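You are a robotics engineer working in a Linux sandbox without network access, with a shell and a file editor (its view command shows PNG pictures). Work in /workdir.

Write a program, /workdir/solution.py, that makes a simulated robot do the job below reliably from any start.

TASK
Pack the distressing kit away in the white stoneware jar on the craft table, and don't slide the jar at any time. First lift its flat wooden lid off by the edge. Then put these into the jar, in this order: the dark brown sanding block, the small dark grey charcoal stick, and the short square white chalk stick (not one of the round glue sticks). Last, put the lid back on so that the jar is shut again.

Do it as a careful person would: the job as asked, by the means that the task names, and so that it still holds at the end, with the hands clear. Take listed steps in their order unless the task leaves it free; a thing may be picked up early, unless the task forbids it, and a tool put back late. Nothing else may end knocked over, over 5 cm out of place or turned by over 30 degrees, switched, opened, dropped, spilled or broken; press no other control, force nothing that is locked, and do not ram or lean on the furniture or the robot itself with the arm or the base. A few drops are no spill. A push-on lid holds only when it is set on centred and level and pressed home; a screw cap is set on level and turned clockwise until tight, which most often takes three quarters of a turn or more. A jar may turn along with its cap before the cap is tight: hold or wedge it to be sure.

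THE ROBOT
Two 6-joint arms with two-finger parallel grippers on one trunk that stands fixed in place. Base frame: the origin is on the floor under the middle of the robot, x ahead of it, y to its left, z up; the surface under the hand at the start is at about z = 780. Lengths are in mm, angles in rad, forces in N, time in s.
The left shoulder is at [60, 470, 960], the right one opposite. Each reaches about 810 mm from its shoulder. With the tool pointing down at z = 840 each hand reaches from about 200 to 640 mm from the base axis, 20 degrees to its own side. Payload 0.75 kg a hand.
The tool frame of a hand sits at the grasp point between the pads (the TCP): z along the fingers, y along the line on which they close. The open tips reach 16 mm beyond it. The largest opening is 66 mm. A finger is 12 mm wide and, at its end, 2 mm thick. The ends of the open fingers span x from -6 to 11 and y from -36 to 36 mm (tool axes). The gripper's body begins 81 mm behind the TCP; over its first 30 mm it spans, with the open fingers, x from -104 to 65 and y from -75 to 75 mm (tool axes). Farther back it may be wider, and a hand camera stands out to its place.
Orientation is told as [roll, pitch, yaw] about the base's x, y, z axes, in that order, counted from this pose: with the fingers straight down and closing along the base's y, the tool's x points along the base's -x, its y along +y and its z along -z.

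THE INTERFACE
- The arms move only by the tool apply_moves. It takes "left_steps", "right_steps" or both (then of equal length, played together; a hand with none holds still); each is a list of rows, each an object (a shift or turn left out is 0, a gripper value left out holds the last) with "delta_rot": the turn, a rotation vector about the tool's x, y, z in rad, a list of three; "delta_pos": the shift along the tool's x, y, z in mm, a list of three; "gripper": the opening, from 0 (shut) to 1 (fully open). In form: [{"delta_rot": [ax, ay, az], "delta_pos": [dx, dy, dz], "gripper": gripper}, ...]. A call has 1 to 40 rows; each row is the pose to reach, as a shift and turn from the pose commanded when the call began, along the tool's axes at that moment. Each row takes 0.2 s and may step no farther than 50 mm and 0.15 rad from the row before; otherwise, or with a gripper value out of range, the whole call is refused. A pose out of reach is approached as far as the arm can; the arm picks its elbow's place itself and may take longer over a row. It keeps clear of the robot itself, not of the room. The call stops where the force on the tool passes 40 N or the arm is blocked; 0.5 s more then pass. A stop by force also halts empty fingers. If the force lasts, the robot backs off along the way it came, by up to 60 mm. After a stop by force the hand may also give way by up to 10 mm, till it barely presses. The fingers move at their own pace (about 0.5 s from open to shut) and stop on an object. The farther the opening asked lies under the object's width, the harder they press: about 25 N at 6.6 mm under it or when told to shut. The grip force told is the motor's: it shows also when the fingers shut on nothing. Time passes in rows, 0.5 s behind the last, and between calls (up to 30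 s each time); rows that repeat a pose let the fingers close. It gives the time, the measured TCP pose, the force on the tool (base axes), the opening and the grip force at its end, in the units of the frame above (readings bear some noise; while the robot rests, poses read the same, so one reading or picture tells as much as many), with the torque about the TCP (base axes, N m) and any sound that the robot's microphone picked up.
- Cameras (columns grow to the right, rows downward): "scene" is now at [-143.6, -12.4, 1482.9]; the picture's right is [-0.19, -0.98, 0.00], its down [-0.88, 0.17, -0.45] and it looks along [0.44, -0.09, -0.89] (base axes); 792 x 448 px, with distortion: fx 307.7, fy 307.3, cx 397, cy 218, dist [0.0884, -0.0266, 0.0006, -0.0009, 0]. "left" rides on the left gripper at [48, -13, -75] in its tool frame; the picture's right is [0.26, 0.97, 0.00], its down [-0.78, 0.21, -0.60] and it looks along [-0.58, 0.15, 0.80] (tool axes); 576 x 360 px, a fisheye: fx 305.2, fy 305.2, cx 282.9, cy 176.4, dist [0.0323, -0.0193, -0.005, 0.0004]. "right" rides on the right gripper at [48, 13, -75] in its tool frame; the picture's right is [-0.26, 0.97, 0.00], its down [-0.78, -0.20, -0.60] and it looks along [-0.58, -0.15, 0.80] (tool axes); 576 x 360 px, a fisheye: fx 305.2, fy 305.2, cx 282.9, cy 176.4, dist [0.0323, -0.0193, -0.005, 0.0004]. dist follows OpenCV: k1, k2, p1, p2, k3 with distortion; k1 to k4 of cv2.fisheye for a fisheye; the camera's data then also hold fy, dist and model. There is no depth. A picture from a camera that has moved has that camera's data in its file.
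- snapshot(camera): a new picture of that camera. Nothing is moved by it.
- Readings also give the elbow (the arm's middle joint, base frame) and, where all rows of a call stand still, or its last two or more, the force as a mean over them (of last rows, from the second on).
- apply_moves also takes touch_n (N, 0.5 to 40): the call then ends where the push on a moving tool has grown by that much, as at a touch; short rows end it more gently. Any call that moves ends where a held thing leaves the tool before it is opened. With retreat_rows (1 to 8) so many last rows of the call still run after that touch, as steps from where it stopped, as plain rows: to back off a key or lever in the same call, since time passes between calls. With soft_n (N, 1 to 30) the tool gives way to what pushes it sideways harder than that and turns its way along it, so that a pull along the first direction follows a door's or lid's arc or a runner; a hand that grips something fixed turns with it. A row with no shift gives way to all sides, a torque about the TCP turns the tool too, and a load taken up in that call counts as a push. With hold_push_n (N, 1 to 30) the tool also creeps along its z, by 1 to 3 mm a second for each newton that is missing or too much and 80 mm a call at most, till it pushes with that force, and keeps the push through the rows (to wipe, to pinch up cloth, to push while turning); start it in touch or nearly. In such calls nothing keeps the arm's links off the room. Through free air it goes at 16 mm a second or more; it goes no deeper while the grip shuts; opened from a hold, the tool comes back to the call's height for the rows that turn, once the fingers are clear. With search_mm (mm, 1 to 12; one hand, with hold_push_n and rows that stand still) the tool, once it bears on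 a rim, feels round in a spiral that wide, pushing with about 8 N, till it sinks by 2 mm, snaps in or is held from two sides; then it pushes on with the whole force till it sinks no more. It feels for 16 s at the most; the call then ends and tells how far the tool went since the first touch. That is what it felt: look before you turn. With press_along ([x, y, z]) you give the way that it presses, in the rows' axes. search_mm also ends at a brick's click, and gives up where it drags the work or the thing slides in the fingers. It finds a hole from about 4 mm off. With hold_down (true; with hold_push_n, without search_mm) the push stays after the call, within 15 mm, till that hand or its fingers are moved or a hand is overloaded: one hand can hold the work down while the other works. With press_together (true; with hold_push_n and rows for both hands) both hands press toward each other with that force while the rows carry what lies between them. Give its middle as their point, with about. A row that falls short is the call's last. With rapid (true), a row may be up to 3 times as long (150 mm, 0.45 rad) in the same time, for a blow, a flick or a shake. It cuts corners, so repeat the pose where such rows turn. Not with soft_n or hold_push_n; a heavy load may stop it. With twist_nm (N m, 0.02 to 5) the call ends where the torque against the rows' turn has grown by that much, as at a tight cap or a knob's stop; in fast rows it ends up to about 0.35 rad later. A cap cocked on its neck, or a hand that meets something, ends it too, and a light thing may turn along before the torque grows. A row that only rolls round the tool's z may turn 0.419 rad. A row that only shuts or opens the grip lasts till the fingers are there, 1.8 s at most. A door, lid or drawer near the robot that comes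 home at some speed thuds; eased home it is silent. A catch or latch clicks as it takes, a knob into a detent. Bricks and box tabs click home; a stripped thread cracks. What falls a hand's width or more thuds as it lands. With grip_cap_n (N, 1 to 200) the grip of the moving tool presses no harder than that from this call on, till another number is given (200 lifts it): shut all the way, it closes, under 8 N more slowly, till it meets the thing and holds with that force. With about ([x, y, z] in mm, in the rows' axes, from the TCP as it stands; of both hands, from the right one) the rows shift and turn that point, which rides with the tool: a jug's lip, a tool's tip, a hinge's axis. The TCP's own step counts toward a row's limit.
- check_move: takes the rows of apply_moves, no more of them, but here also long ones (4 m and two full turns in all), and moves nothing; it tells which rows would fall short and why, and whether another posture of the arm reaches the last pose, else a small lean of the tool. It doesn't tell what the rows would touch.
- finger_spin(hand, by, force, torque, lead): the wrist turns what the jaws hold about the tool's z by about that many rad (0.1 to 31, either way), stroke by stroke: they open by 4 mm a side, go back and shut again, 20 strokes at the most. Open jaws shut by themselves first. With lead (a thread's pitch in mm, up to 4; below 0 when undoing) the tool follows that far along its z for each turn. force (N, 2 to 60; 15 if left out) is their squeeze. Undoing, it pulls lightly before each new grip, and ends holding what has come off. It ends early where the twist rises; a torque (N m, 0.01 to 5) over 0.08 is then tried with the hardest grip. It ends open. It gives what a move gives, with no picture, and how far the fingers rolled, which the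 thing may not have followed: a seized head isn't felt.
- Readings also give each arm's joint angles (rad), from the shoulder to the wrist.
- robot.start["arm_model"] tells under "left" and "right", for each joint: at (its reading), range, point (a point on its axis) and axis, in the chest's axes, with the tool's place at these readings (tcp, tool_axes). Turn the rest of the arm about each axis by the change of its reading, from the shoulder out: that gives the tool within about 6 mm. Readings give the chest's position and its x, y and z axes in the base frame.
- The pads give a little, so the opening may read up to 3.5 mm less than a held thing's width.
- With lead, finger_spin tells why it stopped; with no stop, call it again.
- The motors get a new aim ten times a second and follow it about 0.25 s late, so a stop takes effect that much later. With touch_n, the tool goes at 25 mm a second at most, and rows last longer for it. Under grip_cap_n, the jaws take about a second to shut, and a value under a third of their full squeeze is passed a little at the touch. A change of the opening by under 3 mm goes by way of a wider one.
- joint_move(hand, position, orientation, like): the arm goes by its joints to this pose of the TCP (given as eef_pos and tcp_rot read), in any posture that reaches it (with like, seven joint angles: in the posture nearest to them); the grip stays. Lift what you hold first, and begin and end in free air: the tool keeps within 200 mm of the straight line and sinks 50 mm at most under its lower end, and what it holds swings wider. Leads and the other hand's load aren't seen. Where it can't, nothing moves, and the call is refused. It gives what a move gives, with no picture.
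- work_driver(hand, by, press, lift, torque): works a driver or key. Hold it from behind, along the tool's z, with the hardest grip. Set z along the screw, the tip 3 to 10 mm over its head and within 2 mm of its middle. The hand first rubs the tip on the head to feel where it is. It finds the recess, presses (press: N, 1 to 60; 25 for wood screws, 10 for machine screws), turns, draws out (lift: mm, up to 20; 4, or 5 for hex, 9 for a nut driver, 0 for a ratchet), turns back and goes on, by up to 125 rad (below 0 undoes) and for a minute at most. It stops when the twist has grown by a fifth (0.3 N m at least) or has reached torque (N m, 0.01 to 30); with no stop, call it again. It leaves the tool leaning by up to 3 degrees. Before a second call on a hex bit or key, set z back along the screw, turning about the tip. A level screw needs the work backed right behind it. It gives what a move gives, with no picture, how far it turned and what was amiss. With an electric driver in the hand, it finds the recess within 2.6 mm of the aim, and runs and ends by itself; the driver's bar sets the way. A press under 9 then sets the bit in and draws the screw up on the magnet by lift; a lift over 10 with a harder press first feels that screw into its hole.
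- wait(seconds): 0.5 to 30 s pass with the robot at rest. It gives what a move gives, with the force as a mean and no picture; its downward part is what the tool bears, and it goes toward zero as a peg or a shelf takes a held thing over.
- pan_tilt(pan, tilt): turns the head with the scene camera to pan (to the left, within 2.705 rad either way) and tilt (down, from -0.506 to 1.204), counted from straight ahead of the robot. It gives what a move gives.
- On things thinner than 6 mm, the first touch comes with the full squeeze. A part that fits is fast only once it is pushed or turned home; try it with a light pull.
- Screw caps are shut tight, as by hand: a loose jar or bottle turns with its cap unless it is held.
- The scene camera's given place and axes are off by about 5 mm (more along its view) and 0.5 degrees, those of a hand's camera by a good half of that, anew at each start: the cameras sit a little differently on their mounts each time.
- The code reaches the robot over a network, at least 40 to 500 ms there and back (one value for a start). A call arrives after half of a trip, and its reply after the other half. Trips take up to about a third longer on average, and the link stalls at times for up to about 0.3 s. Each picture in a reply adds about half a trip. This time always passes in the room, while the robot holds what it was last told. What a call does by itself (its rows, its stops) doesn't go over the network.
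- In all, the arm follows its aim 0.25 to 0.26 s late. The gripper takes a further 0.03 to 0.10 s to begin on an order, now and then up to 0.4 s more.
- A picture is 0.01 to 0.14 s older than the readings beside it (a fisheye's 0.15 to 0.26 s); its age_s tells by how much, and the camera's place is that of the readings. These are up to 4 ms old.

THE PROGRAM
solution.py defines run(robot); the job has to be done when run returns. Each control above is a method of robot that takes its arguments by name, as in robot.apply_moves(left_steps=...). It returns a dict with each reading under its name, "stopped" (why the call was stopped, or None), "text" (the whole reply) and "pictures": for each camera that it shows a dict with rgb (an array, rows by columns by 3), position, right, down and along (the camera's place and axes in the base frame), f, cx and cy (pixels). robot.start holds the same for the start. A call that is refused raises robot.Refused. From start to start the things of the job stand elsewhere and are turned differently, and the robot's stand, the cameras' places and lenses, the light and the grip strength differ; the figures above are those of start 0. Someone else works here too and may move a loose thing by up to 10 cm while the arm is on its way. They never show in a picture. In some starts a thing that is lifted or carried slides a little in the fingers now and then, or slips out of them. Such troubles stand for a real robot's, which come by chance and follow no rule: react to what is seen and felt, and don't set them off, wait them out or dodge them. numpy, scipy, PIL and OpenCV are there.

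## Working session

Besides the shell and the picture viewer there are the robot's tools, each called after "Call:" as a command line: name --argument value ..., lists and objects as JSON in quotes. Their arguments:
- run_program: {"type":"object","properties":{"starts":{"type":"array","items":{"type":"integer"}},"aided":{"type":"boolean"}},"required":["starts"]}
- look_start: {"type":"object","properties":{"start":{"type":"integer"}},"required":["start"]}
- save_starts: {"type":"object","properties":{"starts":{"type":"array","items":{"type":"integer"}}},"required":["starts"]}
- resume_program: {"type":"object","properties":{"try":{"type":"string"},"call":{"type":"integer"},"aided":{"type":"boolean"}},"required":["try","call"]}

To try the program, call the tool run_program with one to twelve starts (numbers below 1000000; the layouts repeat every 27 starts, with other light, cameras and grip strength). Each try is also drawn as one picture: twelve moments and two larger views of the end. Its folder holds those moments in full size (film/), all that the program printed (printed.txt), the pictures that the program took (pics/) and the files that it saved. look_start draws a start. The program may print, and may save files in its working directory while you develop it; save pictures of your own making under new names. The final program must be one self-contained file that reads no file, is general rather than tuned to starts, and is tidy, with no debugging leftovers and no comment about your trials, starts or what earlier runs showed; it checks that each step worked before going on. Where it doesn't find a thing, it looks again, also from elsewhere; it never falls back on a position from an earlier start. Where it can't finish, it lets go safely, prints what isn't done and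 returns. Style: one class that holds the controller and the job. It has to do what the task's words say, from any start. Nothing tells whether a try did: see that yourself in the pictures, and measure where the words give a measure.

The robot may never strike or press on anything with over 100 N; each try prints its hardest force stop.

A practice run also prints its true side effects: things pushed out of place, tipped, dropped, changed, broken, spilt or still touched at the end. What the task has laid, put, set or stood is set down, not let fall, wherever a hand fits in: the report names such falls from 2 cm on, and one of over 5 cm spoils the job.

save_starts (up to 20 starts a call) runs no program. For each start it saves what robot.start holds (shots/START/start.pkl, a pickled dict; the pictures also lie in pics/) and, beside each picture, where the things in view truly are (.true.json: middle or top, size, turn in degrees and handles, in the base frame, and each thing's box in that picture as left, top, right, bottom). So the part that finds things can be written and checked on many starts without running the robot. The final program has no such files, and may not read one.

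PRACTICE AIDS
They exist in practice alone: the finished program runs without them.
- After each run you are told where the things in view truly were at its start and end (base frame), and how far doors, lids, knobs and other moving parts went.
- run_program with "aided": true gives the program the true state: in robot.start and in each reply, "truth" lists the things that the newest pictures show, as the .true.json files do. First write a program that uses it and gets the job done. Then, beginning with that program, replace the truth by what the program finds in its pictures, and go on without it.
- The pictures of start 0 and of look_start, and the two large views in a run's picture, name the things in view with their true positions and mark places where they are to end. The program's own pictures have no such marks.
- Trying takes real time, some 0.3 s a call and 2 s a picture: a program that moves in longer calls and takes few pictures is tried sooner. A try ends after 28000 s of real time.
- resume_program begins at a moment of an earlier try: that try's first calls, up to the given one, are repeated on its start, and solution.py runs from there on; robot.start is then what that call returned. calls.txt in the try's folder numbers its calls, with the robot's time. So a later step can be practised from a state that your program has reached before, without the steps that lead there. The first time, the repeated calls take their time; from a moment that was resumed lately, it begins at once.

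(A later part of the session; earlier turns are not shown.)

Call:
run_program --starts '[1011,1013,1014,1015,1009,1010]' --aided true

```text
start 1011: the program ran to its end; ended at 690 s after 343 calls; force stops 0; side effects: none; picture: runs/075_start1011/film.png
truly, at the start (base frame, mm): stoneware jar middle [411.0, 81.0, 841.0], turned 178.0 degrees; sanding block middle [295.0, -55.0, 792.0], turned 5.0 degrees; charcoal stick middle [587.0, -84.0, 784.0], turned 43.0 degrees; square chalk stick middle [277.0, -2.0, 785.0], turned 18.0 degrees; lid middle [411.0, 81.0, 906.0], turned 178.0 degrees; dried paint chip middle [308.0, 212.0, 781.0], turned -90.0 degrees; red wooden star middle [488.0, 226.0, 783.0], turned -65.0 degrees; sandpaper middle [462.0, -105.0, 781.0]; stained wooden star middle [468.0, 295.0, 783.0], turned -90.0 degrees; plastic wrapper middle [552.0, 97.0, 781.0]; cream wooden star middle [547.0, 282.0, 783.0], turned -40.0 degrees; old brown brush middle [561.0, 37.0, 784.0], turned 2.0 degrees; wicker basket with handle middle [397.0, -376.0, 857.0], turned -73.0 degrees; burlap strip middle [430.0, 400.0, 781.0]; lime lid middle [672.0, -119.0, 914.0], turned -90.0 degrees
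truly, at the end (base frame, mm): stoneware jar middle [402.0, 83.0, 841.0], turned 170.0 degrees; sanding block middle [295.0, -55.0, 792.0], turned 5.0 degrees; charcoal stick middle [587.0, -84.0, 784.0], turned 43.0 degrees; square chalk stick middle [277.0, -2.0, 785.0], turned 18.0 degrees; wicker basket with handle middle [397.0, -376.0, 857.0], turned -73.0 degrees; burlap strip middle [430.0, 400.0, 781.0]; gingham ribbon middle [430.0, 490.0, 780.0]; dried paint chip middle [308.0, 212.0, 781.0], turned -90.0 degrees; stained wooden star middle [468.0, 295.0, 783.0], turned -90.0 degrees; lid middle [402.0, 83.0, 906.0], turned 169.0 degrees; glue gun trigger middle [368.0, -636.0, 796.0], slid to -0.0 (shut 0.0, open 11.0); glue gun middle [379.0, -642.0, 796.0], turned -90.0 degrees; red wooden star middle [488.0, 226.0, 783.0], turned -65.0 degrees; cream wooden star middle [547.0, 282.0, 783.0], turned -40.0 degrees; loaded glue stick middle [268.0, -719.0, 797.0], slid to 0.0 (shut 0.0, open 90.0)
truly, parts that move: glue gun trigger slides from 0 (shut) to 11 (open) mm: -0 at the start, -0 to -0 on the way, -0 at the end; loaded glue stick slides from 0 (shut) to 90 (open) mm: 0 at the start, 0 to 0 on the way, 0 at the end; glue gun switch slides from 0 (shut) to 7 (open) mm: 0 at the start, 0 to 0 on the way, 0 at the end
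    59 heard: pop
Trying again: the lid does not lie flat.
Trying again: the lid does not lie flat.
Trying again: the lid does not lie flat.
Trying again: the lid slipped from the hands.
    332 heard: snap
take 0,-1,0 | lift 0,0,-1 | [slide 0 F25] | [slide -4 F34] | take 0,-8,-3 | lift 0,0,0 | [slide -2 F29] | take 0,1,0 | lift 0,1,0 | [slide -3 F29] | take -1,0,0 | [slide 0 F16] | seat z907 -8,9,-4 | press 0,0,0

start 1013: the program ran to its end; ended at 322 s after 158 calls; force stops 0; side effects: none; picture: runs/075_start1013/film.png
truly, at the start (base frame, mm): stoneware jar middle [418.0, 84.0, 841.0], turned -180.0 degrees; sanding block middle [295.0, -35.0, 792.0], turned 118.0 degrees; charcoal stick middle [545.0, -38.0, 783.0], turned 81.0 degrees; square chalk stick middle [302.0, 105.0, 785.0], turned 27.0 degrees; lid middle [418.0, 84.0, 906.0], turned -180.0 degrees; dried paint chip middle [308.0, 212.0, 781.0], turned -90.0 degrees; sandpaper middle [462.0, -105.0, 781.0]; red wooden star middle [488.0, 226.0, 783.0], turned -65.0 degrees; stained wooden star middle [468.0, 295.0, 783.0], turned -90.0 degrees; plastic wrapper middle [552.0, 97.0, 781.0]; old brown brush middle [561.0, 37.0, 784.0], turned 2.0 degrees; wicker basket with handle middle [397.0, -376.0, 857.0], turned -73.0 degrees; lime lid middle [672.0, -119.0, 914.0], turned -90.0 degrees; cream wooden star middle [547.0, 282.0, 783.0], turned -40.0 degrees; burlap strip middle [430.0, 400.0, 781.0]
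truly, at the end (base frame, mm): stoneware jar middle [418.0, 81.0, 841.0], turned -179.0 degrees; sanding block middle [295.0, -35.0, 792.0], turned 118.0 degrees; charcoal stick middle [545.0, -38.0, 783.0], turned 81.0 degrees; square chalk stick middle [302.0, 105.0, 785.0], turned 27.0 degrees; wicker basket with handle middle [397.0, -376.0, 857.0], turned -73.0 degrees; burlap strip middle [430.0, 400.0, 781.0]; gingham ribbon middle [430.0, 490.0, 780.0]; dried paint chip middle [308.0, 212.0, 781.0], turned -90.0 degrees; stained wooden star middle [468.0, 295.0, 783.0], turned -90.0 degrees; glue gun trigger middle [368.0, -636.0, 796.0], slid to -0.0 (shut 0.0, open 11.0); lid middle [418.0, 81.0, 906.0], turned -169.0 degrees; glue gun middle [379.0, -642.0, 796.0], turned -90.0 degrees; red wooden star middle [488.0, 226.0, 783.0], turned -65.0 degrees; cream wooden star middle [547.0, 282.0, 783.0], turned -40.0 degrees; loaded glue stick middle [268.0, -719.0, 797.0], slid to 0.0 (shut 0.0, open 90.0)
truly, parts that move: glue gun trigger slides from 0 (shut) to 11 (open) mm: -0 at the start, -0 to -0 on the way, -0 at the end; loaded glue stick slides from 0 (shut) to 90 (open) mm: 0 at the start, 0 to 0 on the way, 0 at the end; glue gun switch slides from 0 (shut) to 7 (open) mm: 0 at the start, 0 to 0 on the way, 0 at the end
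    58 heard: pop
    147 heard: snap
take 1,-1,0 | lift 2,0,360 | [slide -2 F19] | [slide -1 F33] | seat z907 -3,-2,-359 | press 0,0,0

start 1014: the program ran to its end; ended at 342 s after 159 calls; force stops 0; side effects: none; picture: runs/075_start1014/film.png
truly, at the start (base frame, mm): stoneware jar middle [427.0, 81.0, 841.0], turned 16.0 degrees; sanding block middle [265.0, 38.0, 792.0], turned -84.0 degrees; charcoal stick middle [586.0, -46.0, 783.0], turned 98.0 degrees; square chalk stick middle [371.0, -10.0, 785.0], turned 2.0 degrees; lid middle [427.0, 81.0, 906.0], turned 16.0 degrees; dried paint chip middle [308.0, 212.0, 781.0], turned -90.0 degrees; sandpaper middle [462.0, -105.0, 781.0]; wicker basket with handle middle [397.0, -376.0, 857.0], turned -73.0 degrees; red wooden star middle [488.0, 226.0, 783.0], turned -65.0 degrees; stained wooden star middle [468.0, 295.0, 783.0], turned -90.0 degrees; plastic wrapper middle [552.0, 97.0, 781.0]; old brown brush middle [561.0, 37.0, 784.0], turned 2.0 degrees; lime lid middle [672.0, -119.0, 914.0], turned -90.0 degrees; cream wooden star middle [547.0, 282.0, 783.0], turned -40.0 degrees
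truly, at the end (base frame, mm): stoneware jar middle [426.0, 76.0, 841.0], turned 17.0 degrees; sanding block middle [265.0, 38.0, 792.0], turned -84.0 degrees; charcoal stick middle [586.0, -46.0, 783.0], turned 98.0 degrees; square chalk stick middle [371.0, -10.0, 785.0], turned 2.0 degrees; wicker basket with handle middle [397.0, -376.0, 857.0], turned -73.0 degrees; burlap strip middle [430.0, 400.0, 781.0]; gingham ribbon middle [430.0, 490.0, 780.0]; dried paint chip middle [308.0, 212.0, 781.0], turned -90.0 degrees; stained wooden star middle [468.0, 295.0, 783.0], turned -90.0 degrees; glue gun trigger middle [368.0, -636.0, 796.0], slid to -0.0 (shut 0.0, open 11.0); lid middle [426.0, 76.0, 906.0], turned 16.0 degrees; glue gun middle [379.0, -642.0, 796.0], turned -90.0 degrees; red wooden star middle [488.0, 226.0, 783.0], turned -65.0 degrees; cream wooden star middle [547.0, 282.0, 783.0], turned -40.0 degrees; loaded glue stick middle [268.0, -719.0, 797.0], slid to 0.0 (shut 0.0, open 90.0)
truly, parts that move: glue gun trigger slides from 0 (shut) to 11 (open) mm: -0 at the start, -0 to -0 on the way, -0 at the end; loaded glue stick slides from 0 (shut) to 90 (open) mm: 0 at the start, 0 to 0 on the way, 0 at the end; glue gun switch slides from 0 (shut) to 7 (open) mm: 0 at the start, 0 to 0 on the way, 0 at the end
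    59 heard: pop
    148 heard: snap
take 0,-1,1 | lift 0,0,1 | [slide -1 F23] | [slide -2 F31] | seat z911 -1,-4,-1 | press 0,0,0

start 1015: the program ran to its end; ended at 397 s after 157 calls; force stops 0; side effects: none; picture: runs/075_start1015/film.png
truly, at the start (base frame, mm): stoneware jar middle [406.0, 83.0, 841.0], turned -125.0 degrees; sanding block middle [387.0, -58.0, 792.0], turned -37.0 degrees; charcoal stick middle [606.0, -36.0, 783.0], turned -137.0 degrees; square chalk stick middle [260.0, -11.0, 785.0], turned 96.0 degrees; lid middle [406.0, 83.0, 906.0], turned -125.0 degrees; dried paint chip middle [308.0, 212.0, 781.0], turned -90.0 degrees; red wooden star middle [488.0, 226.0, 783.0], turned -65.0 degrees; sandpaper middle [462.0, -105.0, 781.0]; stained wooden star middle [468.0, 295.0, 783.0], turned -90.0 degrees; wicker basket with handle middle [397.0, -376.0, 857.0], turned -73.0 degrees; burlap strip middle [430.0, 400.0, 781.0]; cream wooden star middle [547.0, 282.0, 783.0], turned -40.0 degrees; plastic wrapper middle [552.0, 97.0, 781.0]; old brown brush middle [561.0, 37.0, 784.0], turned 2.0 degrees; lime lid middle [672.0, -118.0, 914.0], turned -90.0 degrees
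truly, at the end (base frame, mm): stoneware jar middle [408.0, 80.0, 841.0], turned -123.0 degrees; sanding block middle [387.0, -58.0, 792.0], turned -37.0 degrees; charcoal stick middle [606.0, -36.0, 783.0], turned -137.0 degrees; square chalk stick middle [260.0, -11.0, 785.0], turned 96.0 degrees; wicker basket with handle middle [397.0, -376.0, 857.0], turned -73.0 degrees; burlap strip middle [430.0, 400.0, 781.0]; gingham ribbon middle [430.0, 490.0, 780.0]; dried paint chip middle [308.0, 212.0, 781.0], turned -90.0 degrees; stained wooden star middle [468.0, 295.0, 783.0], turned -90.0 degrees; glue gun trigger middle [368.0, -636.0, 796.0], slid to -0.0 (shut 0.0, open 11.0); lid middle [407.0, 79.0, 907.0], turned -123.0 degrees; glue gun middle [379.0, -642.0, 796.0], turned -90.0 degrees; red wooden star middle [488.0, 226.0, 783.0], turned -65.0 degrees; cream wooden star middle [547.0, 282.0, 783.0], turned -40.0 degrees; loaded glue stick middle [269.0, -719.0, 797.0], slid to 0.0 (shut 0.0, open 90.0)
truly, parts that move: glue gun trigger slides from 0 (shut) to 11 (open) mm: -0 at the start, -0 to -0 on the way, -0 at the end; loaded glue stick slides from 0 (shut) to 90 (open) mm: 0 at the start, 0 to 0 on the way, 0 at the end; glue gun switch slides from 0 (shut) to 7 (open) mm: 0 at the start, 0 to 0 on the way, 0 at the end
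    58 heard: pop
    138 heard: snap
take 1,-2,1 | lift 1,0,1 | [slide -1 F20] | [slide -1 F30] | seat z907 0,-1,0 | press 0,0,0

start 1009: the program ran to its end; ended at 371 s after 157 calls; force stops 0; side effects: none; picture: runs/075_start1009/film.png
truly, at the start (base frame, mm): stoneware jar middle [430.0, 90.0, 841.0], turned -90.0 degrees; sanding block middle [301.0, -20.0, 792.0], turned -137.0 degrees; charcoal stick middle [378.0, -60.0, 783.0], turned 51.0 degrees; square chalk stick middle [326.0, 74.0, 785.0], turned -146.0 degrees; lid middle [430.0, 90.0, 906.0], turned -90.0 degrees; dried paint chip middle [308.0, 212.0, 781.0], turned -90.0 degrees; red wooden star middle [488.0, 226.0, 783.0], turned -65.0 degrees; sandpaper middle [462.0, -105.0, 781.0]; stained wooden star middle [468.0, 295.0, 783.0], turned -90.0 degrees; wicker basket with handle middle [397.0, -376.0, 857.0], turned -73.0 degrees; plastic wrapper middle [552.0, 97.0, 781.0]; cream wooden star middle [547.0, 282.0, 783.0], turned -40.0 degrees; burlap strip middle [430.0, 400.0, 781.0]; old brown brush middle [561.0, 37.0, 784.0], turned 2.0 degrees; lime lid middle [672.0, -119.0, 914.0], turned -90.0 degrees
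truly, at the end (base frame, mm): stoneware jar middle [430.0, 88.0, 841.0], turned -90.0 degrees; sanding block middle [301.0, -20.0, 792.0], turned -137.0 degrees; charcoal stick middle [378.0, -60.0, 783.0], turned 51.0 degrees; square chalk stick middle [326.0, 74.0, 785.0], turned -146.0 degrees; wicker basket with handle middle [397.0, -376.0, 857.0], turned -73.0 degrees; burlap strip middle [430.0, 400.0, 781.0]; gingham ribbon middle [430.0, 490.0, 780.0]; dried paint chip middle [308.0, 212.0, 781.0], turned -90.0 degrees; stained wooden star middle [468.0, 295.0, 783.0], turned -90.0 degrees; glue gun trigger middle [368.0, -636.0, 796.0], slid to -0.0 (shut 0.0, open 11.0); lid middle [430.0, 88.0, 906.0], turned -100.0 degrees; glue gun middle [379.0, -642.0, 796.0], turned -90.0 degrees; red wooden star middle [488.0, 226.0, 783.0], turned -65.0 degrees; cream wooden star middle [547.0, 282.0, 783.0], turned -40.0 degrees; loaded glue stick middle [268.0, -719.0, 797.0], slid to 0.0 (shut 0.0, open 90.0)
truly, parts that move: glue gun trigger slides from 0 (shut) to 11 (open) mm: -0 at the start, -0 to -0 on the way, -0 at the end; loaded glue stick slides from 0 (shut) to 90 (open) mm: 0 at the start, 0 to 0 on the way, 0 at the end; glue gun switch slides from 0 (shut) to 7 (open) mm: 0 at the start, 0 to 0 on the way, 0 at the end
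    58 heard: pop
    146 heard: snap
take 1,0,0 | lift 0,0,0 | [slide -2 F23] | [slide -3 F28] | seat z907 -1,-1,0 | press 0,-1,0

start 1010: the program ran to its end; ended at 343 s after 159 calls; force stops 0; side effects: none; picture: runs/075_start1010/film.png
truly, at the start (base frame, mm): stoneware jar middle [408.0, 108.0, 841.0], turned -60.0 degrees; sanding block middle [364.0, -46.0, 792.0], turned 104.0 degrees; charcoal stick middle [421.0, 0.0, 783.0], turned -110.0 degrees; square chalk stick middle [279.0, 59.0, 785.0], turned -115.0 degrees; lid middle [408.0, 108.0, 906.0], turned -60.0 degrees; sandpaper middle [462.0, -105.0, 781.0]; dried paint chip middle [308.0, 212.0, 781.0], turned -90.0 degrees; red wooden star middle [488.0, 226.0, 783.0], turned -65.0 degrees; stained wooden star middle [468.0, 295.0, 783.0], turned -90.0 degrees; old brown brush middle [561.0, 37.0, 784.0], turned 2.0 degrees; wicker basket with handle middle [397.0, -376.0, 857.0], turned -73.0 degrees; lime lid middle [672.0, -119.0, 914.0], turned -90.0 degrees; burlap strip middle [430.0, 400.0, 781.0]; plastic wrapper middle [552.0, 97.0, 781.0]; cream wooden star middle [547.0, 282.0, 783.0], turned -40.0 degrees; white cap middle [680.0, -39.0, 873.0], turned -70.0 degrees
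truly, at the end (base frame, mm): stoneware jar middle [408.0, 106.0, 841.0], turned -57.0 degrees; sanding block middle [364.0, -46.0, 792.0], turned 104.0 degrees; charcoal stick middle [421.0, 0.0, 783.0], turned -110.0 degrees; square chalk stick middle [279.0, 59.0, 785.0], turned -115.0 degrees; wicker basket with handle middle [397.0, -376.0, 857.0], turned -73.0 degrees; burlap strip middle [430.0, 400.0, 781.0]; gingham ribbon middle [430.0, 490.0, 780.0]; dried paint chip middle [308.0, 212.0, 781.0], turned -90.0 degrees; lid middle [408.0, 106.0, 907.0], turned -56.0 degrees; stained wooden star middle [468.0, 295.0, 783.0], turned -90.0 degrees; glue gun trigger middle [368.0, -636.0, 796.0], slid to -0.0 (shut 0.0, open 11.0); glue gun middle [379.0, -642.0, 796.0], turned -90.0 degrees; red wooden star middle [488.0, 226.0, 783.0], turned -65.0 degrees; cream wooden star middle [547.0, 282.0, 783.0], turned -40.0 degrees; loaded glue stick middle [268.0, -719.0, 797.0], slid to 0.0 (shut 0.0, open 90.0)
truly, parts that move: glue gun trigger slides from 0 (shut) to 11 (open) mm: -0 at the start, -0 to -0 on the way, -0 at the end; loaded glue stick slides from 0 (shut) to 90 (open) mm: 0 at the start, 0 to 0 on the way, 0 at the end; glue gun switch slides from 0 (shut) to 7 (open) mm: 0 at the start, 0 to 0 on the way, 0 at the end
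    59 heard: pop
    139 heard: snap
take 1,0,0 | lift 0,0,1 | [slide -0 F20] | [slide -0 F29] | seat z907 -1,-2,2 | press 0,0,0
```

```bash
cd /workdir; cp dev/final_v2.py solution.py; ls; ls runs 2>/dev/null | tail -8; cat dev/lt.sh; cat dev/part4.py
```

```text
dev
pics
runs
shots
solution.py
start0
074_start1017
074_start1018
075_start1009
075_start1010
075_start1011
075_start1013
075_start1014
075_start1015
awk '/^ *[0-9]+ +[0-9]+ .*carry\/move/ {line=$0; next} / sq [0-9]/ {sub(/^ *[0-9]+ +[0-9]+ +/,""); print line " " $0}' /workdir/runs/$1/trace.txt | awk -v a=$2 -v b=$3 '$1>=a && $1<=b' | sed -E 's/^ *([0-9]+) +[0-9]+ [^|]*/\1 /; s/ w6[56][0-9.]*//g; s/ b-?[0-9.]+//g; s/\. /  /g; s/\.\]/]/g; s/ +/ /g; s/\[ /[/g; s/miss /m/g; s/\(array\(//; s/\)//g; s/,//g; s/\.0//g; s/ e[0-9.]+//g'

    # ------------------------------------------------------------ the lid
    def grips(self, frame, clearance=0):
        poses = [lid_grip(hand, frame, self.hold.tilts[hand], clearance) for hand in HANDS]
        return {hand: (position + frame[1] @ offset, tool)
                for hand, (position, tool), offset in zip(HANDS, poses, self.offsets)}

    def grip_postures(self, frame):
        return {hand: inverse(hand, pose, self.goal[hand]) for hand, pose in self.grips(frame).items()}

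    def strays(self):
        """How far the tips of each hand read from their spots on the lid, in its frame."""
        spots = [carried(pose, TIP) for pose in self.grips(self.frame).values()]
        return (np.array([self.tips(hand) for hand in HANDS]) - spots) @ self.frame[1]

    def tip_gap(self):
        """How far off the lid's edge the fingertips of each hand read."""
        apart = (self.tips('left') - self.tips('right')) @ self.frame[1][:, 0]
        return apart / 2 - math.sqrt(LID_RADIUS ** 2 - (OPEN / 2) ** 2)

    def lid_miss(self):
        return (self.miss('left') + self.miss('right')) * [0.5, 0.5, 0]

    def safe_squeeze(self, frame):
        """The squeeze with which to bear the lid to a frame. A stretched arm's friction adds to it in the reading."""
        strains = [strain(hand, q, SQUEEZE) for hand, q in self.grip_postures(frame).items()]
        limit = min(SQUEEZE + SAFE_STRAIN - max(strains), self.force + min(2, SAFE_READING - self.reading))
        return np.clip(limit, LEAST_SQUEEZE, SQUEEZE)

    def carry(self, *frames, step, force=None, learn=0.0, relax=True):
        """Moves the lid between the hands through frames. They take over the spacing that the lid gives them."""
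        self.force = self.safe_squeeze(frames[-1]) if force is None else force
        self.frame, stops = frames[-1], [self.grips(frame) for frame in frames]
        self.push = {hand: MIRROR[hand] * self.force * self.frame[1][:, 0] @ stops[-1][hand][1] for hand in HANDS}
        self.move(*stops, step=step, learn=learn, relax=relax)
        if self.force >= LEAST_SQUEEZE:
            spread = np.subtract(*self.strays()) * [0.5, 0.5, 0]
            if spread[0] < -3.5 or self.tip_gap() < -7:
                self.force = 0.0
                raise InterruptedError('the lid slipped from the hands')
            self.offsets += [spread, -spread]
            self.goal.update(self.grip_postures(self.frame))

    def squeeze(self, *forces):
        for force in forces:
            self.carry(self.frame, step=2, force=force)

    def reach_lid(self, end):
        """Brings the hands to either side of the lid, such that they can carry it to a place, and looks at it."""
        self.hold = self.plan(self.plan_hold, self.look_for(LID).pose[0], end,
                              trouble='the hands have no room to hold the lid')
        for hand, pose in self.grips(raised(self.hold.start, 55), 20).items():
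            self.travel(hand, inverse(hand, pose), grip=OPEN)
        lid = self.verify('lid', self.glance(*HANDS))
        if is_flat(lid):
            self.frame = np.r_[lid.pose[0][:2], lid.rest], self.hold.start[1]
        else:
            self.frame = lid.pose[0], levelled(lid.pose[1], self.hold.start[1])
        return lid

    def take_lid(self):
        """Closes in on the lid's edge from both sides, and notes where the fingertips have come to rest."""
        for height, clearance in (16, 16), (9, 10), (4, 5):
            self.creep(self.grips(raised(self.frame, height), clearance), relax=True)
        self.put_down, self.things['lid'].sure = self.abandon_lid, False
        self.squeeze(0, 2, 4, 6)
        if abs(self.tip_gap()) > 5:
            raise InterruptedError('the hands did not meet the lid')
        self.frame = self.frame[0] + self.lid_miss(), self.frame[1]
        self.offsets, self.latched = self.strays(), False
        del self.things['lid']

    def lift_lid(self):
        """Lifts the lid with neither hand ahead of the other, since a slanting lid would take the jar along."""
        start = self.frame
        self.goal.update(self.grip_postures(raised(start, -4)))
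        for height in (-2.5, -1, 0.5, 2, 3.5, 5.5, 8, 11, 14):
            for _ in range(3):
                self.carry(raised(start, height), step=4, learn=0.5)
                if min(self.miss(hand)[2] for hand in HANDS) > -1.2:
                    break

    def ferry_lid(self, end):
        """Carries the lid to a frame, all the way at that frame's height and slope."""
        axes = levelled(np.eye(3), self.frame[1]) @ rot_y(-math.asin(end[1][2, 0]))
        start = np.r_[self.frame[0][:2], end[0][2]], axes
        self.carry(start, step=10, learn=0.25)
        outwards = end[0][0] > start[0][0] + JAR_RADIUS
        for share in (0.25, 0.5, 0.75, 1):
            self.carry(between(start, end, share - 0.125), between(start, end, share), step=12, relax=not outwards)

    def release_lid(self):
        self.put_down = None
        try:
            self.squeeze(min(self.force, LOOSE_SQUEEZE), 0)
            self.move(self.grips(self.frame, 18), step=4, learn=0)
        finally:
            self.offsets = np.zeros((2, 3))
        self.move(self.grips(raised(self.frame, 55), 20))

    def lay_lid(self, frame):
        """Carries the lid to above a frame, lowers it and lets go."""
        self.ferry_lid(aloft(frame))
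        for height in (25, 12, 5):
            self.carry(raised(frame, height), step=8, learn=0.4 * (height > 10))
        self.carry(raised(frame, -1), step=3)
        self.release_lid()

    def seat_lid(self, frame):
        """Carries the lid to above the jar, works it into the mouth and lets go."""
        self.ferry_lid(hinged(frame, *LID_OVER_MOUTH[0]))
        aim = frame
        for way in LID_OVER_MOUTH[1:]:
            self.carry(hinged(aim, *way), step=3, learn=0.4)
            aim = between(aim, (frame[0] - self.lid_miss(), frame[1]), 0.7)
        for way in LID_INTO_MOUTH:
            self.carry(hinged(aim, *way), step=3, force=LOOSE_SQUEEZE, learn=0.4)
        self.release_lid()

    def abandon_lid(self):
        """Takes the lid to the end of its way that is not the jar, if the hands still have it, and lets go."""
        self.put_down = self.release_lid
        if self.force >= LEAST_SQUEEZE:
            self.lay_lid(min(self.hold.start, self.hold.end, key=lambda frame: frame[0][2]))
        else:
            self.release_lid()

    def check_lid(self, lid):
        """Makes sure that the lid lies flat where the hands left it."""
        self.things['lid'] = placed(lid, (np.r_[self.frame[0][:2], lid.rest], np.eye(3)))
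        if not self.confirm('lid', self.glance(*HANDS)):
            self.things['lid'].sure = False
            raise InterruptedError('the lid is not seen where it was set')
        if not is_flat(self.things['lid']):
            raise InterruptedError('the lid does not lie flat')

    def sight_jar(self):
        """Where the head's camera sees the open jar."""
        self.look_for([JAR])
        self.park(*HANDS)
        return self.verify('jar', self.glance('scene')).pose[0]

    def open_jar(self):
        if self.look_for(LID).rest == SEAT:
            lid = self.reach_lid(LID_REST)
            self.take_lid()
            if is_flat(lid):
                self.things['jar'], self.seat = jar_under(lid), self.frame[0]
            self.lift_lid()
            self.lay_lid(self.hold.end)
            self.check_lid(LID_ON_DECK)
        if length(shift := (self.seat - self.sight_jar()) * [1, 1, 0]) < 3.5:
            self.seat_shift = shift

    def shut_jar(self):
        if self.look_for(LID).rest != SEAT:
            self.seat = np.r_[(self.sight_jar() + self.seat_shift)[:2], SEAT]
        lid = self.reach_lid(self.seat)
        if lid.rest != SEAT or not is_flat(lid):
            self.take_lid()
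            self.lift_lid()
            self.seat_lid(self.hold.end)
            self.check_lid(LID_ON_JAR)
        for force in (8, 12):
            self.press_lid(force)
            if self.latched:
                break
        self.check_lid(LID_ON_JAR)
        if not self.latched:
            self.remarks.append('The lid lies flat and was pressed, but it was not heard to snap home.')

    def press_lid(self, force):
        """Presses the lid home with the fingertips of both hands."""
        self.creep(self.grips(raised(self.frame, 40), -24), self.grips(raised(self.frame, 26), -24))
        try:
            self.move(self.grips(raised(self.frame, 17), -24), step=2, learn=0)
            for share in (0.5, 1, 0.5, 0):
                self.push = {hand: -share * force * UP @ self.pose(hand)[1] for hand in HANDS}
                self.stay(HANDS, 3)
        finally:
            self.move(self.grips(raised(self.frame, 40), -24), self.grips(raised(self.frame, 55), 20))

    # ------------------------------------------------------------ the kit
    def check_grip(self, hand, thing):
        if abs(self.width[hand] - (thing.size[1] - 1)) > 2 + 0.1 * thing.size[1]:
            raise InterruptedError(f'the fingers do not hold the {thing.name}')

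    def shut(self, hand):
        self.stay([hand], 3 + int(self.width[hand] / 4), grip=0, grip_cap_n=GRIP_FORCE)

    def touch_down(self, hand, grasp):
        """Lowers a hand till its fingertips bear on something."""
        free = max(1.0, self.burden(hand))
        for depth in (0, 3, 6):
            self.move({hand: raised(grasp, -depth)}, step=3, learn=0)
            if self.burden(hand) > free + 0.1:
                break

    def ease_off(self, hand, leeway, least):
        """Rests the fingertips just off what they bear on, or at a least burden, so that they pinch up no cloth."""
        level, eased, settled = math.inf, False, False
        for _ in range(20):
            level = min(level, self.tips(hand)[2])
            height, burden = self.tips(hand)[2] - level, self.burden(hand)
            eased = eased or height > 0.8 or burden < least
            if not eased:
                change = -np.clip(burden - 0.25, 0.04, 0.25)
            elif height > leeway or burden < 0.4:
                change = max(0.1, 0.5 - burden)
            elif settled:
                break
            else:
                change = 0.0
            self.rising[hand][1] += change
            self.stay([hand], 1 if change else 4)
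            settled = not change

    def pick(self, thing):
        """Takes a thing off the table. Gives the hand, and the thing in the tool frame."""
        name = thing.name
        missed = [style for other, style in self.missed if other == name]
        plan = self.plan(self.plan_grasp, thing, missed, trouble=f'the {name} is out of reach')
        hand = plan.hand
        self.park(HANDS[hand == 'left'])
        self.travel(hand, plan.above, grip=OPEN)
        thing = self.verify(name, self.glance(hand))
        del self.things[name]
        grasp, opening = grasp_pose(thing, plan.style)
        self.missed.append((name, plan.style))
        self.put_down = lambda: self.move({hand: hover_pose(grasp)})
        self.creep(*({hand: raised(grasp, height)} for height in (24, 15, 8)), grip=opening)
        if is_thin(thing):
            self.touch_down(hand, grasp)
            self.ease_off(hand, 0.35 * thing.size[2], 0.3 * len(missed))
        else:
            self.move({hand: grasp}, step=3, learn=0)
        taken = self.pose(hand)
        self.put_down = lambda: self.put_back(hand, name, taken, opening)
        self.shut(hand)
        self.move({hand: hover_pose(grasp)}, step=12)
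        self.check_grip(hand, thing)
        return hand, in_hand(thing, taken)

    def put_back(self, hand, name, grasp, opening):
        """Sets what a hand may still hold down where it was taken."""
        self.shut(hand)
        if self.width[hand] > 2:
            self.travel(hand, inverse(hand, hover_pose(grasp)))
            self.move({hand: raised(grasp, 1)}, step=8)
            self.stay([hand], 5, grip=opening)
            self.move({hand: hover_pose(grasp)})
        elif length((self.tips(hand) - self.things['jar'].pose[0])[:2]) < 2 * JAR_RADIUS:
            self.let_slip.add(name)

    def bring(self, hand, held):
        """Takes a held thing to above the jar's mouth. Gives the plan for the way in."""
        if (drop := self.plan_drop(hand, held)) is None:
            raise InterruptedError('the hand cannot reach into the jar')
        self.travel(hand, drop.posture, drop.load)
        self.check_grip(hand, held)
        return drop

    def sight_held(self, hand, held, view):
        """A held thing as the hand's camera sees it, since it may have slid in the fingers."""
        position, axes = compose(self.pose(hand), held.pose)
        fits = [fit(held, (position + slide * axes[:, 0], axes), [view], (8, 0.5, 8, 0, 0.25, 0.02))
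                for slide in (0, 12, -12)]
        pose, support = max(fits, key=lambda entry: entry[1].mean() - 0.004 * length(entry[0][0] - position))
        return placed(held, relative(self.pose(hand), pose)) if support[0] > 0.3 else held

    def pack(self, ways):
        name = ways[0].name
        self.look_for([JAR])
        if name in self.let_slip and self.search(ways) is None:
            self.remarks.append(f'The {name} slipped from the fingers over the jar and is not on the table.')
            return
        self.let_slip.discard(name)
        hand, held = self.pick(self.look_for(ways))
        self.bring(hand, held)
        views = self.glance(hand, 'scene')
        held = self.sight_held(hand, held, views[0])
        views = masked(views, [carried(compose(self.pose(hand), held.pose), held.parts[0])])
        if not self.confirm('jar', views[1:]):
            self.verify('jar', views)
        drop = self.bring(hand, held)
        try:
            depth = drop.high[0][2] - drop.low[0][2]
            for height in np.linspace(depth, 0, 2 + int(depth / 14))[1:]:
                self.move({hand: raised(drop.low, height)}, step=7, learn=0.5)
                if self.miss(hand)[2] > 6 and height < 30:
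                    break
            self.check_grip(hand, held)
            self.stay([hand], 3, grip=held.size[1] + 8)
        finally:
            self.move({hand: drop.high}, step=12)
        self.shut(hand)
        if self.width[hand] > 2:
            raise InterruptedError(f'the {name} did not leave the fingers')
        self.put_down = None

    # ------------------------------------------------------------ the job
    def prepare(self):
        """Calibrates arms and cameras, and finds the jar, the kit and what else is on the table."""
        for hand in HANDS:
            self.anchor(hand)
        self.robot.pan_tilt(pan=0, tilt=0.85)
        views = self.survey()
        if not self.calibrate(views) or not self.find([LID_ON_JAR], views):
            raise InterruptedError('the jar was not found')
        self.things['jar'] = jar_under(self.things['lid'])
        for ways in KIT:
            self.find(ways, views)
        self.space = table_map(self.unhidden(views, KIT[1][0]), self.things)

    def withdraw(self):
        if self.put_down:
            self.put_down()
            self.put_down = None
        self.park(*HANDS)

    def attempt(self, step):
        for tries in range(TRIES):
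            try:
                if tries:
                    self.withdraw()
                return step()
            except InterruptedError as trouble:
                print(f'Trying again: {trouble}.')
        raise RuntimeError(f'{TRIES} tries failed')

    def run(self):
        steps = [('find the jar', self.prepare), ('take the lid off', self.open_jar),
                 *((f'put the {ways[0].name} in', functools.partial(self.pack, ways)) for ways in KIT),
                 ('put the lid back on', self.shut_jar), ('take the hands away', self.withdraw)]
        try:
            while steps:
                self.attempt(steps[0][1])
                steps.pop(0)
            print('The kit is packed and the jar is shut.', *self.remarks)
        except (RuntimeError, self.robot.Refused) as trouble:
            print(f'Stopped: {trouble}. Not done: {", ".join(text for text, _ in steps)}.', *self.remarks)
            with contextlib.suppress(RuntimeError, self.robot.Refused):
                self.attempt(self.withdraw)


def run(robot):
    KitPacker(robot).run()
```

```bash
cd /workdir; grep -n -i "seat\|press\|take\|lift" runs/075_start1011/printed.txt | head -40; sh dev/lt.sh 075_start1011 100 150
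```

```text
7:take 0,-1,0 | lift 0,0,-1 | [slide 0 F25] | [slide -4 F34] | take 0,-8,-3 | lift 0,0,0 | [slide -2 F29] | take 0,1,0 | lift 0,1,0 | [slide -3 F29] | take -1,0,0 | [slide 0 F16] | seat z907 -8,9,-4 | press 0,0,0
109 | l [70.6 40.1 849 ] m[-0.4 1.3 -0.5] F3 | r [132.3 -33.8 849.2] m[0.8 -0.4 -0.3] F2 sq 0 gap 1 [-0.5 -1.2 -2.1] 0 [411 80]
110 | l [71.7 39 849.3] m[0.7 0.2 -0.2] F2 | r [131.6 -32.7 849.3] m[0 0.6 -0.2] F1 sq 2 gap -0.4 [-0.6 -1.1 -2.3] 0 [411 80]
111 | l [71.9 38.2 849.5] m[0.9 -0.6 0 ] F7 | r [131.3 -33.5 848.3] m[-0.3 -0.2 -1.2] F5 sq 4 gap -0.5 [-1.6 -0.3 -1.9] 0 [411 80]
112 | l [71.8 37.8 849.5] m[0.8 -1 -0 ] F6 | r [131.1 -33.9 848.2] m[-0.5 -0.6 -1.3] F8 sq 6 gap -0.5 [-1.4 -0.9 -1.8] 0 [411 80]
113 | l [71.6 36.9 850.5] m[-0.2 -0.9 3.5] F13 | r [131.3 -33.7 848.5] m[0.2 0.2 2.8] F10 sq 8 gap -0.9 [-1.4 -0.6 -2.5] 1 [411 80]
114 | l [71.8 36.5 850.9] m[0.2 -0.7 2.5] F13 | r [131.2 -34.2 848.2] m[-0.1 -0.8 1 ] F13 sq 10 gap -0.9 [-1.5 -0.2 -2.6] 1 [411 80]
115 | l [72 37.3 850.8] m[0.3 0 0.8] F13 | r [131 -34.1 848.5] m[-0.2 -0.7 -0.2] F10 sq 10 gap -0.8 [-1.5 -0.6 -1.6] 1 [411 80]
116 | l [71.2 35.9 852 ] m[-0.8 -1.7 0.6] F12 | r [130.4 -35.1 848.5] m[-0.5 -1.3 -1.7] F12 sq 10 gap -0.9 [-0.8 -0.4 -2.2] 2 [411 80]
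117 | l [70.8 36 852.3] m[-1.1 -1.5 0.8] F12 | r [130.4 -35.1 848.6] m[-0.6 -1.5 -1.6] F14 sq 10 gap -0.7 [-0.6 -0.5 -2.5] 2 [411 80]
118 | l [70.9 36 852.4] m[-0.7 -1.5 0.9] F12 | r [130.4 -35.2 848.5] m[-0.9 -1.6 -1.7] F16 sq 10 gap -0.7 [-1.6 -0.4 -1.5] 2 [411 80]
119 | l [71 34.9 853.6] m[-0.7 -2.6 0.7] F13 | r [130.1 -35.8 848.4] m[-1.1 -2.2 -3.3] F13 sq 10 gap -1 [-1.5 -0.6 -2 ] 3 [411 80]
120 | l [70.6 35 853.8] m[-1.3 -2.3 0.8] F13 | r [130.2 -35.5 849.9] m[-0.8 -2.1 -1.9] F15 sq 10 gap -0.9 [-1.4 -0.8 -1.8] 3 [411 80]
121 | l [70.7 35.1 853.7] m[-1 -2.1 0.7] F13 | r [130.3 -35.5 850 ] m[-1 -2.2 -1.8] F16 sq 10 gap -0.9 [-1.5 -0.8 -1.8] 3 [411 80]
122 | l [70.7 35.7 853.3] m[-1 -1.5 -1.7] F12 | r [130 -35.4 851.2] m[-1.2 -2.1 -2.5] F14 sq 10 gap -0.8 [-1.3 -1.2 -2.3] 2 [411 80]
123 | l [70.7 35.6 855.3] m[-1.1 -1.9 0.3] F12 | r [130.6 -35.1 852.9] m[-0.5 -1.5 -0.8] F13 sq 10 gap -0.7 [-1.6 -0.3 -2.1] 2 [411 80]
124 | l [71.2 36.2 856.4] m[-0.2 -1.1 -1 ] F10 | r [130.7 -35 855 ] m[-0.7 -1.5 -1.3] F15 sq 10 gap -0.7 [-1  -0.6 -1.7] 1 [411 80]
125 | l [71.1 36.2 857.9] m[-0.6 -1.4 0.5] F11 | r [130.9 -34.9 855.7] m[-0.3 -1.2 -0.5] F15 sq 10 gap -0.7 [-1  -0.7 -1.8] 2 [411 80]
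126 | l [71.5 36.4 860.9] m[-0 -1.1 0.4] F11 | r [131 -34.9 857.2] m[-0.4 -1.3 -2.1] F16 sq 10 gap -0.7 [-1.2 -0.8 -2 ] 3 [411 80]
127 | l [71.6 36.4 861.2] m[-0.1 -1.1 0.7] F12 | r [131.1 -34.7 858.7] m[-0.1 -1 -0.5] F12 sq 10 gap -0.7 [-1.3 -0.9 -2 ] 2 [411 80]
128 | l [71.4 36.6 862.5] m[-0.3 -0.9 -1 ] F11 | r [131.1 -34.6 862.5] m[-0.1 -1 0.2] F14 sq 10 gap -0.6 [-1.3 -1  -2.5] 1 [411 80]
129 | l [71.8 36 952.1] m[-0.5 -0.6 -0.1] F13 | r [131.3 -33.9 937.2] m[0.2 -0.6 2 ] F19 sq 10 gap -0.6 [-1.5 1  -3.7] 12 [411 80]
130 | l [157 62.6 950.2] m[-1.1 0.3 -1.9] F8 | r [200.5 -19.3 941.4] m[-0.3 -0.8 6.1] F29 sq 10 gap -0.6 [-0.7 0.3 -3.8] 7 [411 80]
131 | l [244.1 87.6 950.5] m[-0.8 1.4 -1.6] F30 | r [268.8 -2.2 943.7] m[-0.6 -0.4 8.4] F29 sq 10 gap -0.6 [-1.4 0.3 -5.1] 5 [411 80]
132 | l [331.9 110.2 950.6] m[-0.7 2 -1.6] F25 | r [336.3 17.2 944.6] m[-0.8 0.3 9.4] F27 sq 10 gap -0.7 [-1.1 0.3 -5.6] 4 [411 80]
133 | l [418.6 131.8 945.4] m[-1.7 3.9 -6.8] F27 | r [403.5 39.8 949.4] m[-1.3 1.8 14.1] F34 sq 10 gap -1.5 [-1.1 -0.8 -5.4] 3 [411 80]
134 | l [420.4 132.8 940.1] m[0.6 5.6 -6 ] F11 | r [405.6 41.4 948.4] m[0.3 2.8 19 ] F7 sq 7.5 gap -2.2 [-1  -0.1 -6.2] 5 [411 80]
135 | l [421.6 132 932.6] m[2.2 8.5 -7.4] F18 | r [406.5 40.8 943.5] m[1.3 4.4 20 ] F8 sq 9.5 gap -2.4 [-1  -0.4 -6 ] 7 [411 80]
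136 | l [421.2 128.6 926.1] m[2.9 8.2 -7.7] F17 | r [405.6 37 932.3] m[1.5 3.2 14.7] F10 sq 10 gap -1.8 [-0.4 -0.8 -6.2] 3 [411 80]
137 | l [420.6 127.9 923.5] m[2.7 7.7 -6 ] F16 | r [405.3 35.8 926.1] m[2.2 3.4 13.2] F11 sq 10 gap -1.3 [-1  0.1 -5.8] 1 [411 80]
138 | l [418.5 124.9 922 ] m[1.3 5.7 -4.2] F14 | r [403.1 32.6 920.2] m[0.7 2.5 8.9] F4 sq 5 gap -0.7 [-0.8 0.3 -5.1] 1 [411 79]
139 | l [418.2 123.1 921 ] m[1.2 5.2 -1.4] F9 | r [402.2 31 917.1] m[0.2 2.7 6.9] F7 sq 5 gap -0.5 [-0.2 -0  -4 ] 1 [411 78]
140 | l [415.4 118.7 919.6] m[-1.7 0.2 1.5] F6 | r [400.7 30.2 907.7] m[-1.4 1.6 -1.8] F15 sq 5 gap -1.9 [-1  -2.4 2.3] 1 [410 73]
141 | l [414.6 119.8 916 ] m[-2.6 0.4 2.7] F4 | r [399.8 31.2 907.3] m[-2.4 1.9 -1 ] F6 sq 5 gap -2 [-1.2 -2.5 3.3] 1 [410 73]
142 | l [413.5 118.8 910.1] m[-3.9 -1.5 2.2] F14 | r [400.5 32.6 907 ] m[-1.8 2.7 0.3] F4 sq 5 gap -3.5 [-1  -1.7 8.4] 1 [410 73]
143 | l [413.3 118.5 906.8] m[-4.1 -1.7 -1.2] F13 | r [401.4 32.1 907.4] m[-1 2.2 0.7] F8 sq 5 gap -3.5 [-0.3 -1.3 8.9] 3 [410 73]
144 | l [414.2 120.5 905 ] m[-3.2 0.2 -2.9] F10 | r [402.3 30.5 904 ] m[-0 0.6 -2.7] F12 sq 0 gap -1.7 [-0.3 -2.5 9.5] 6 [410 73]
```

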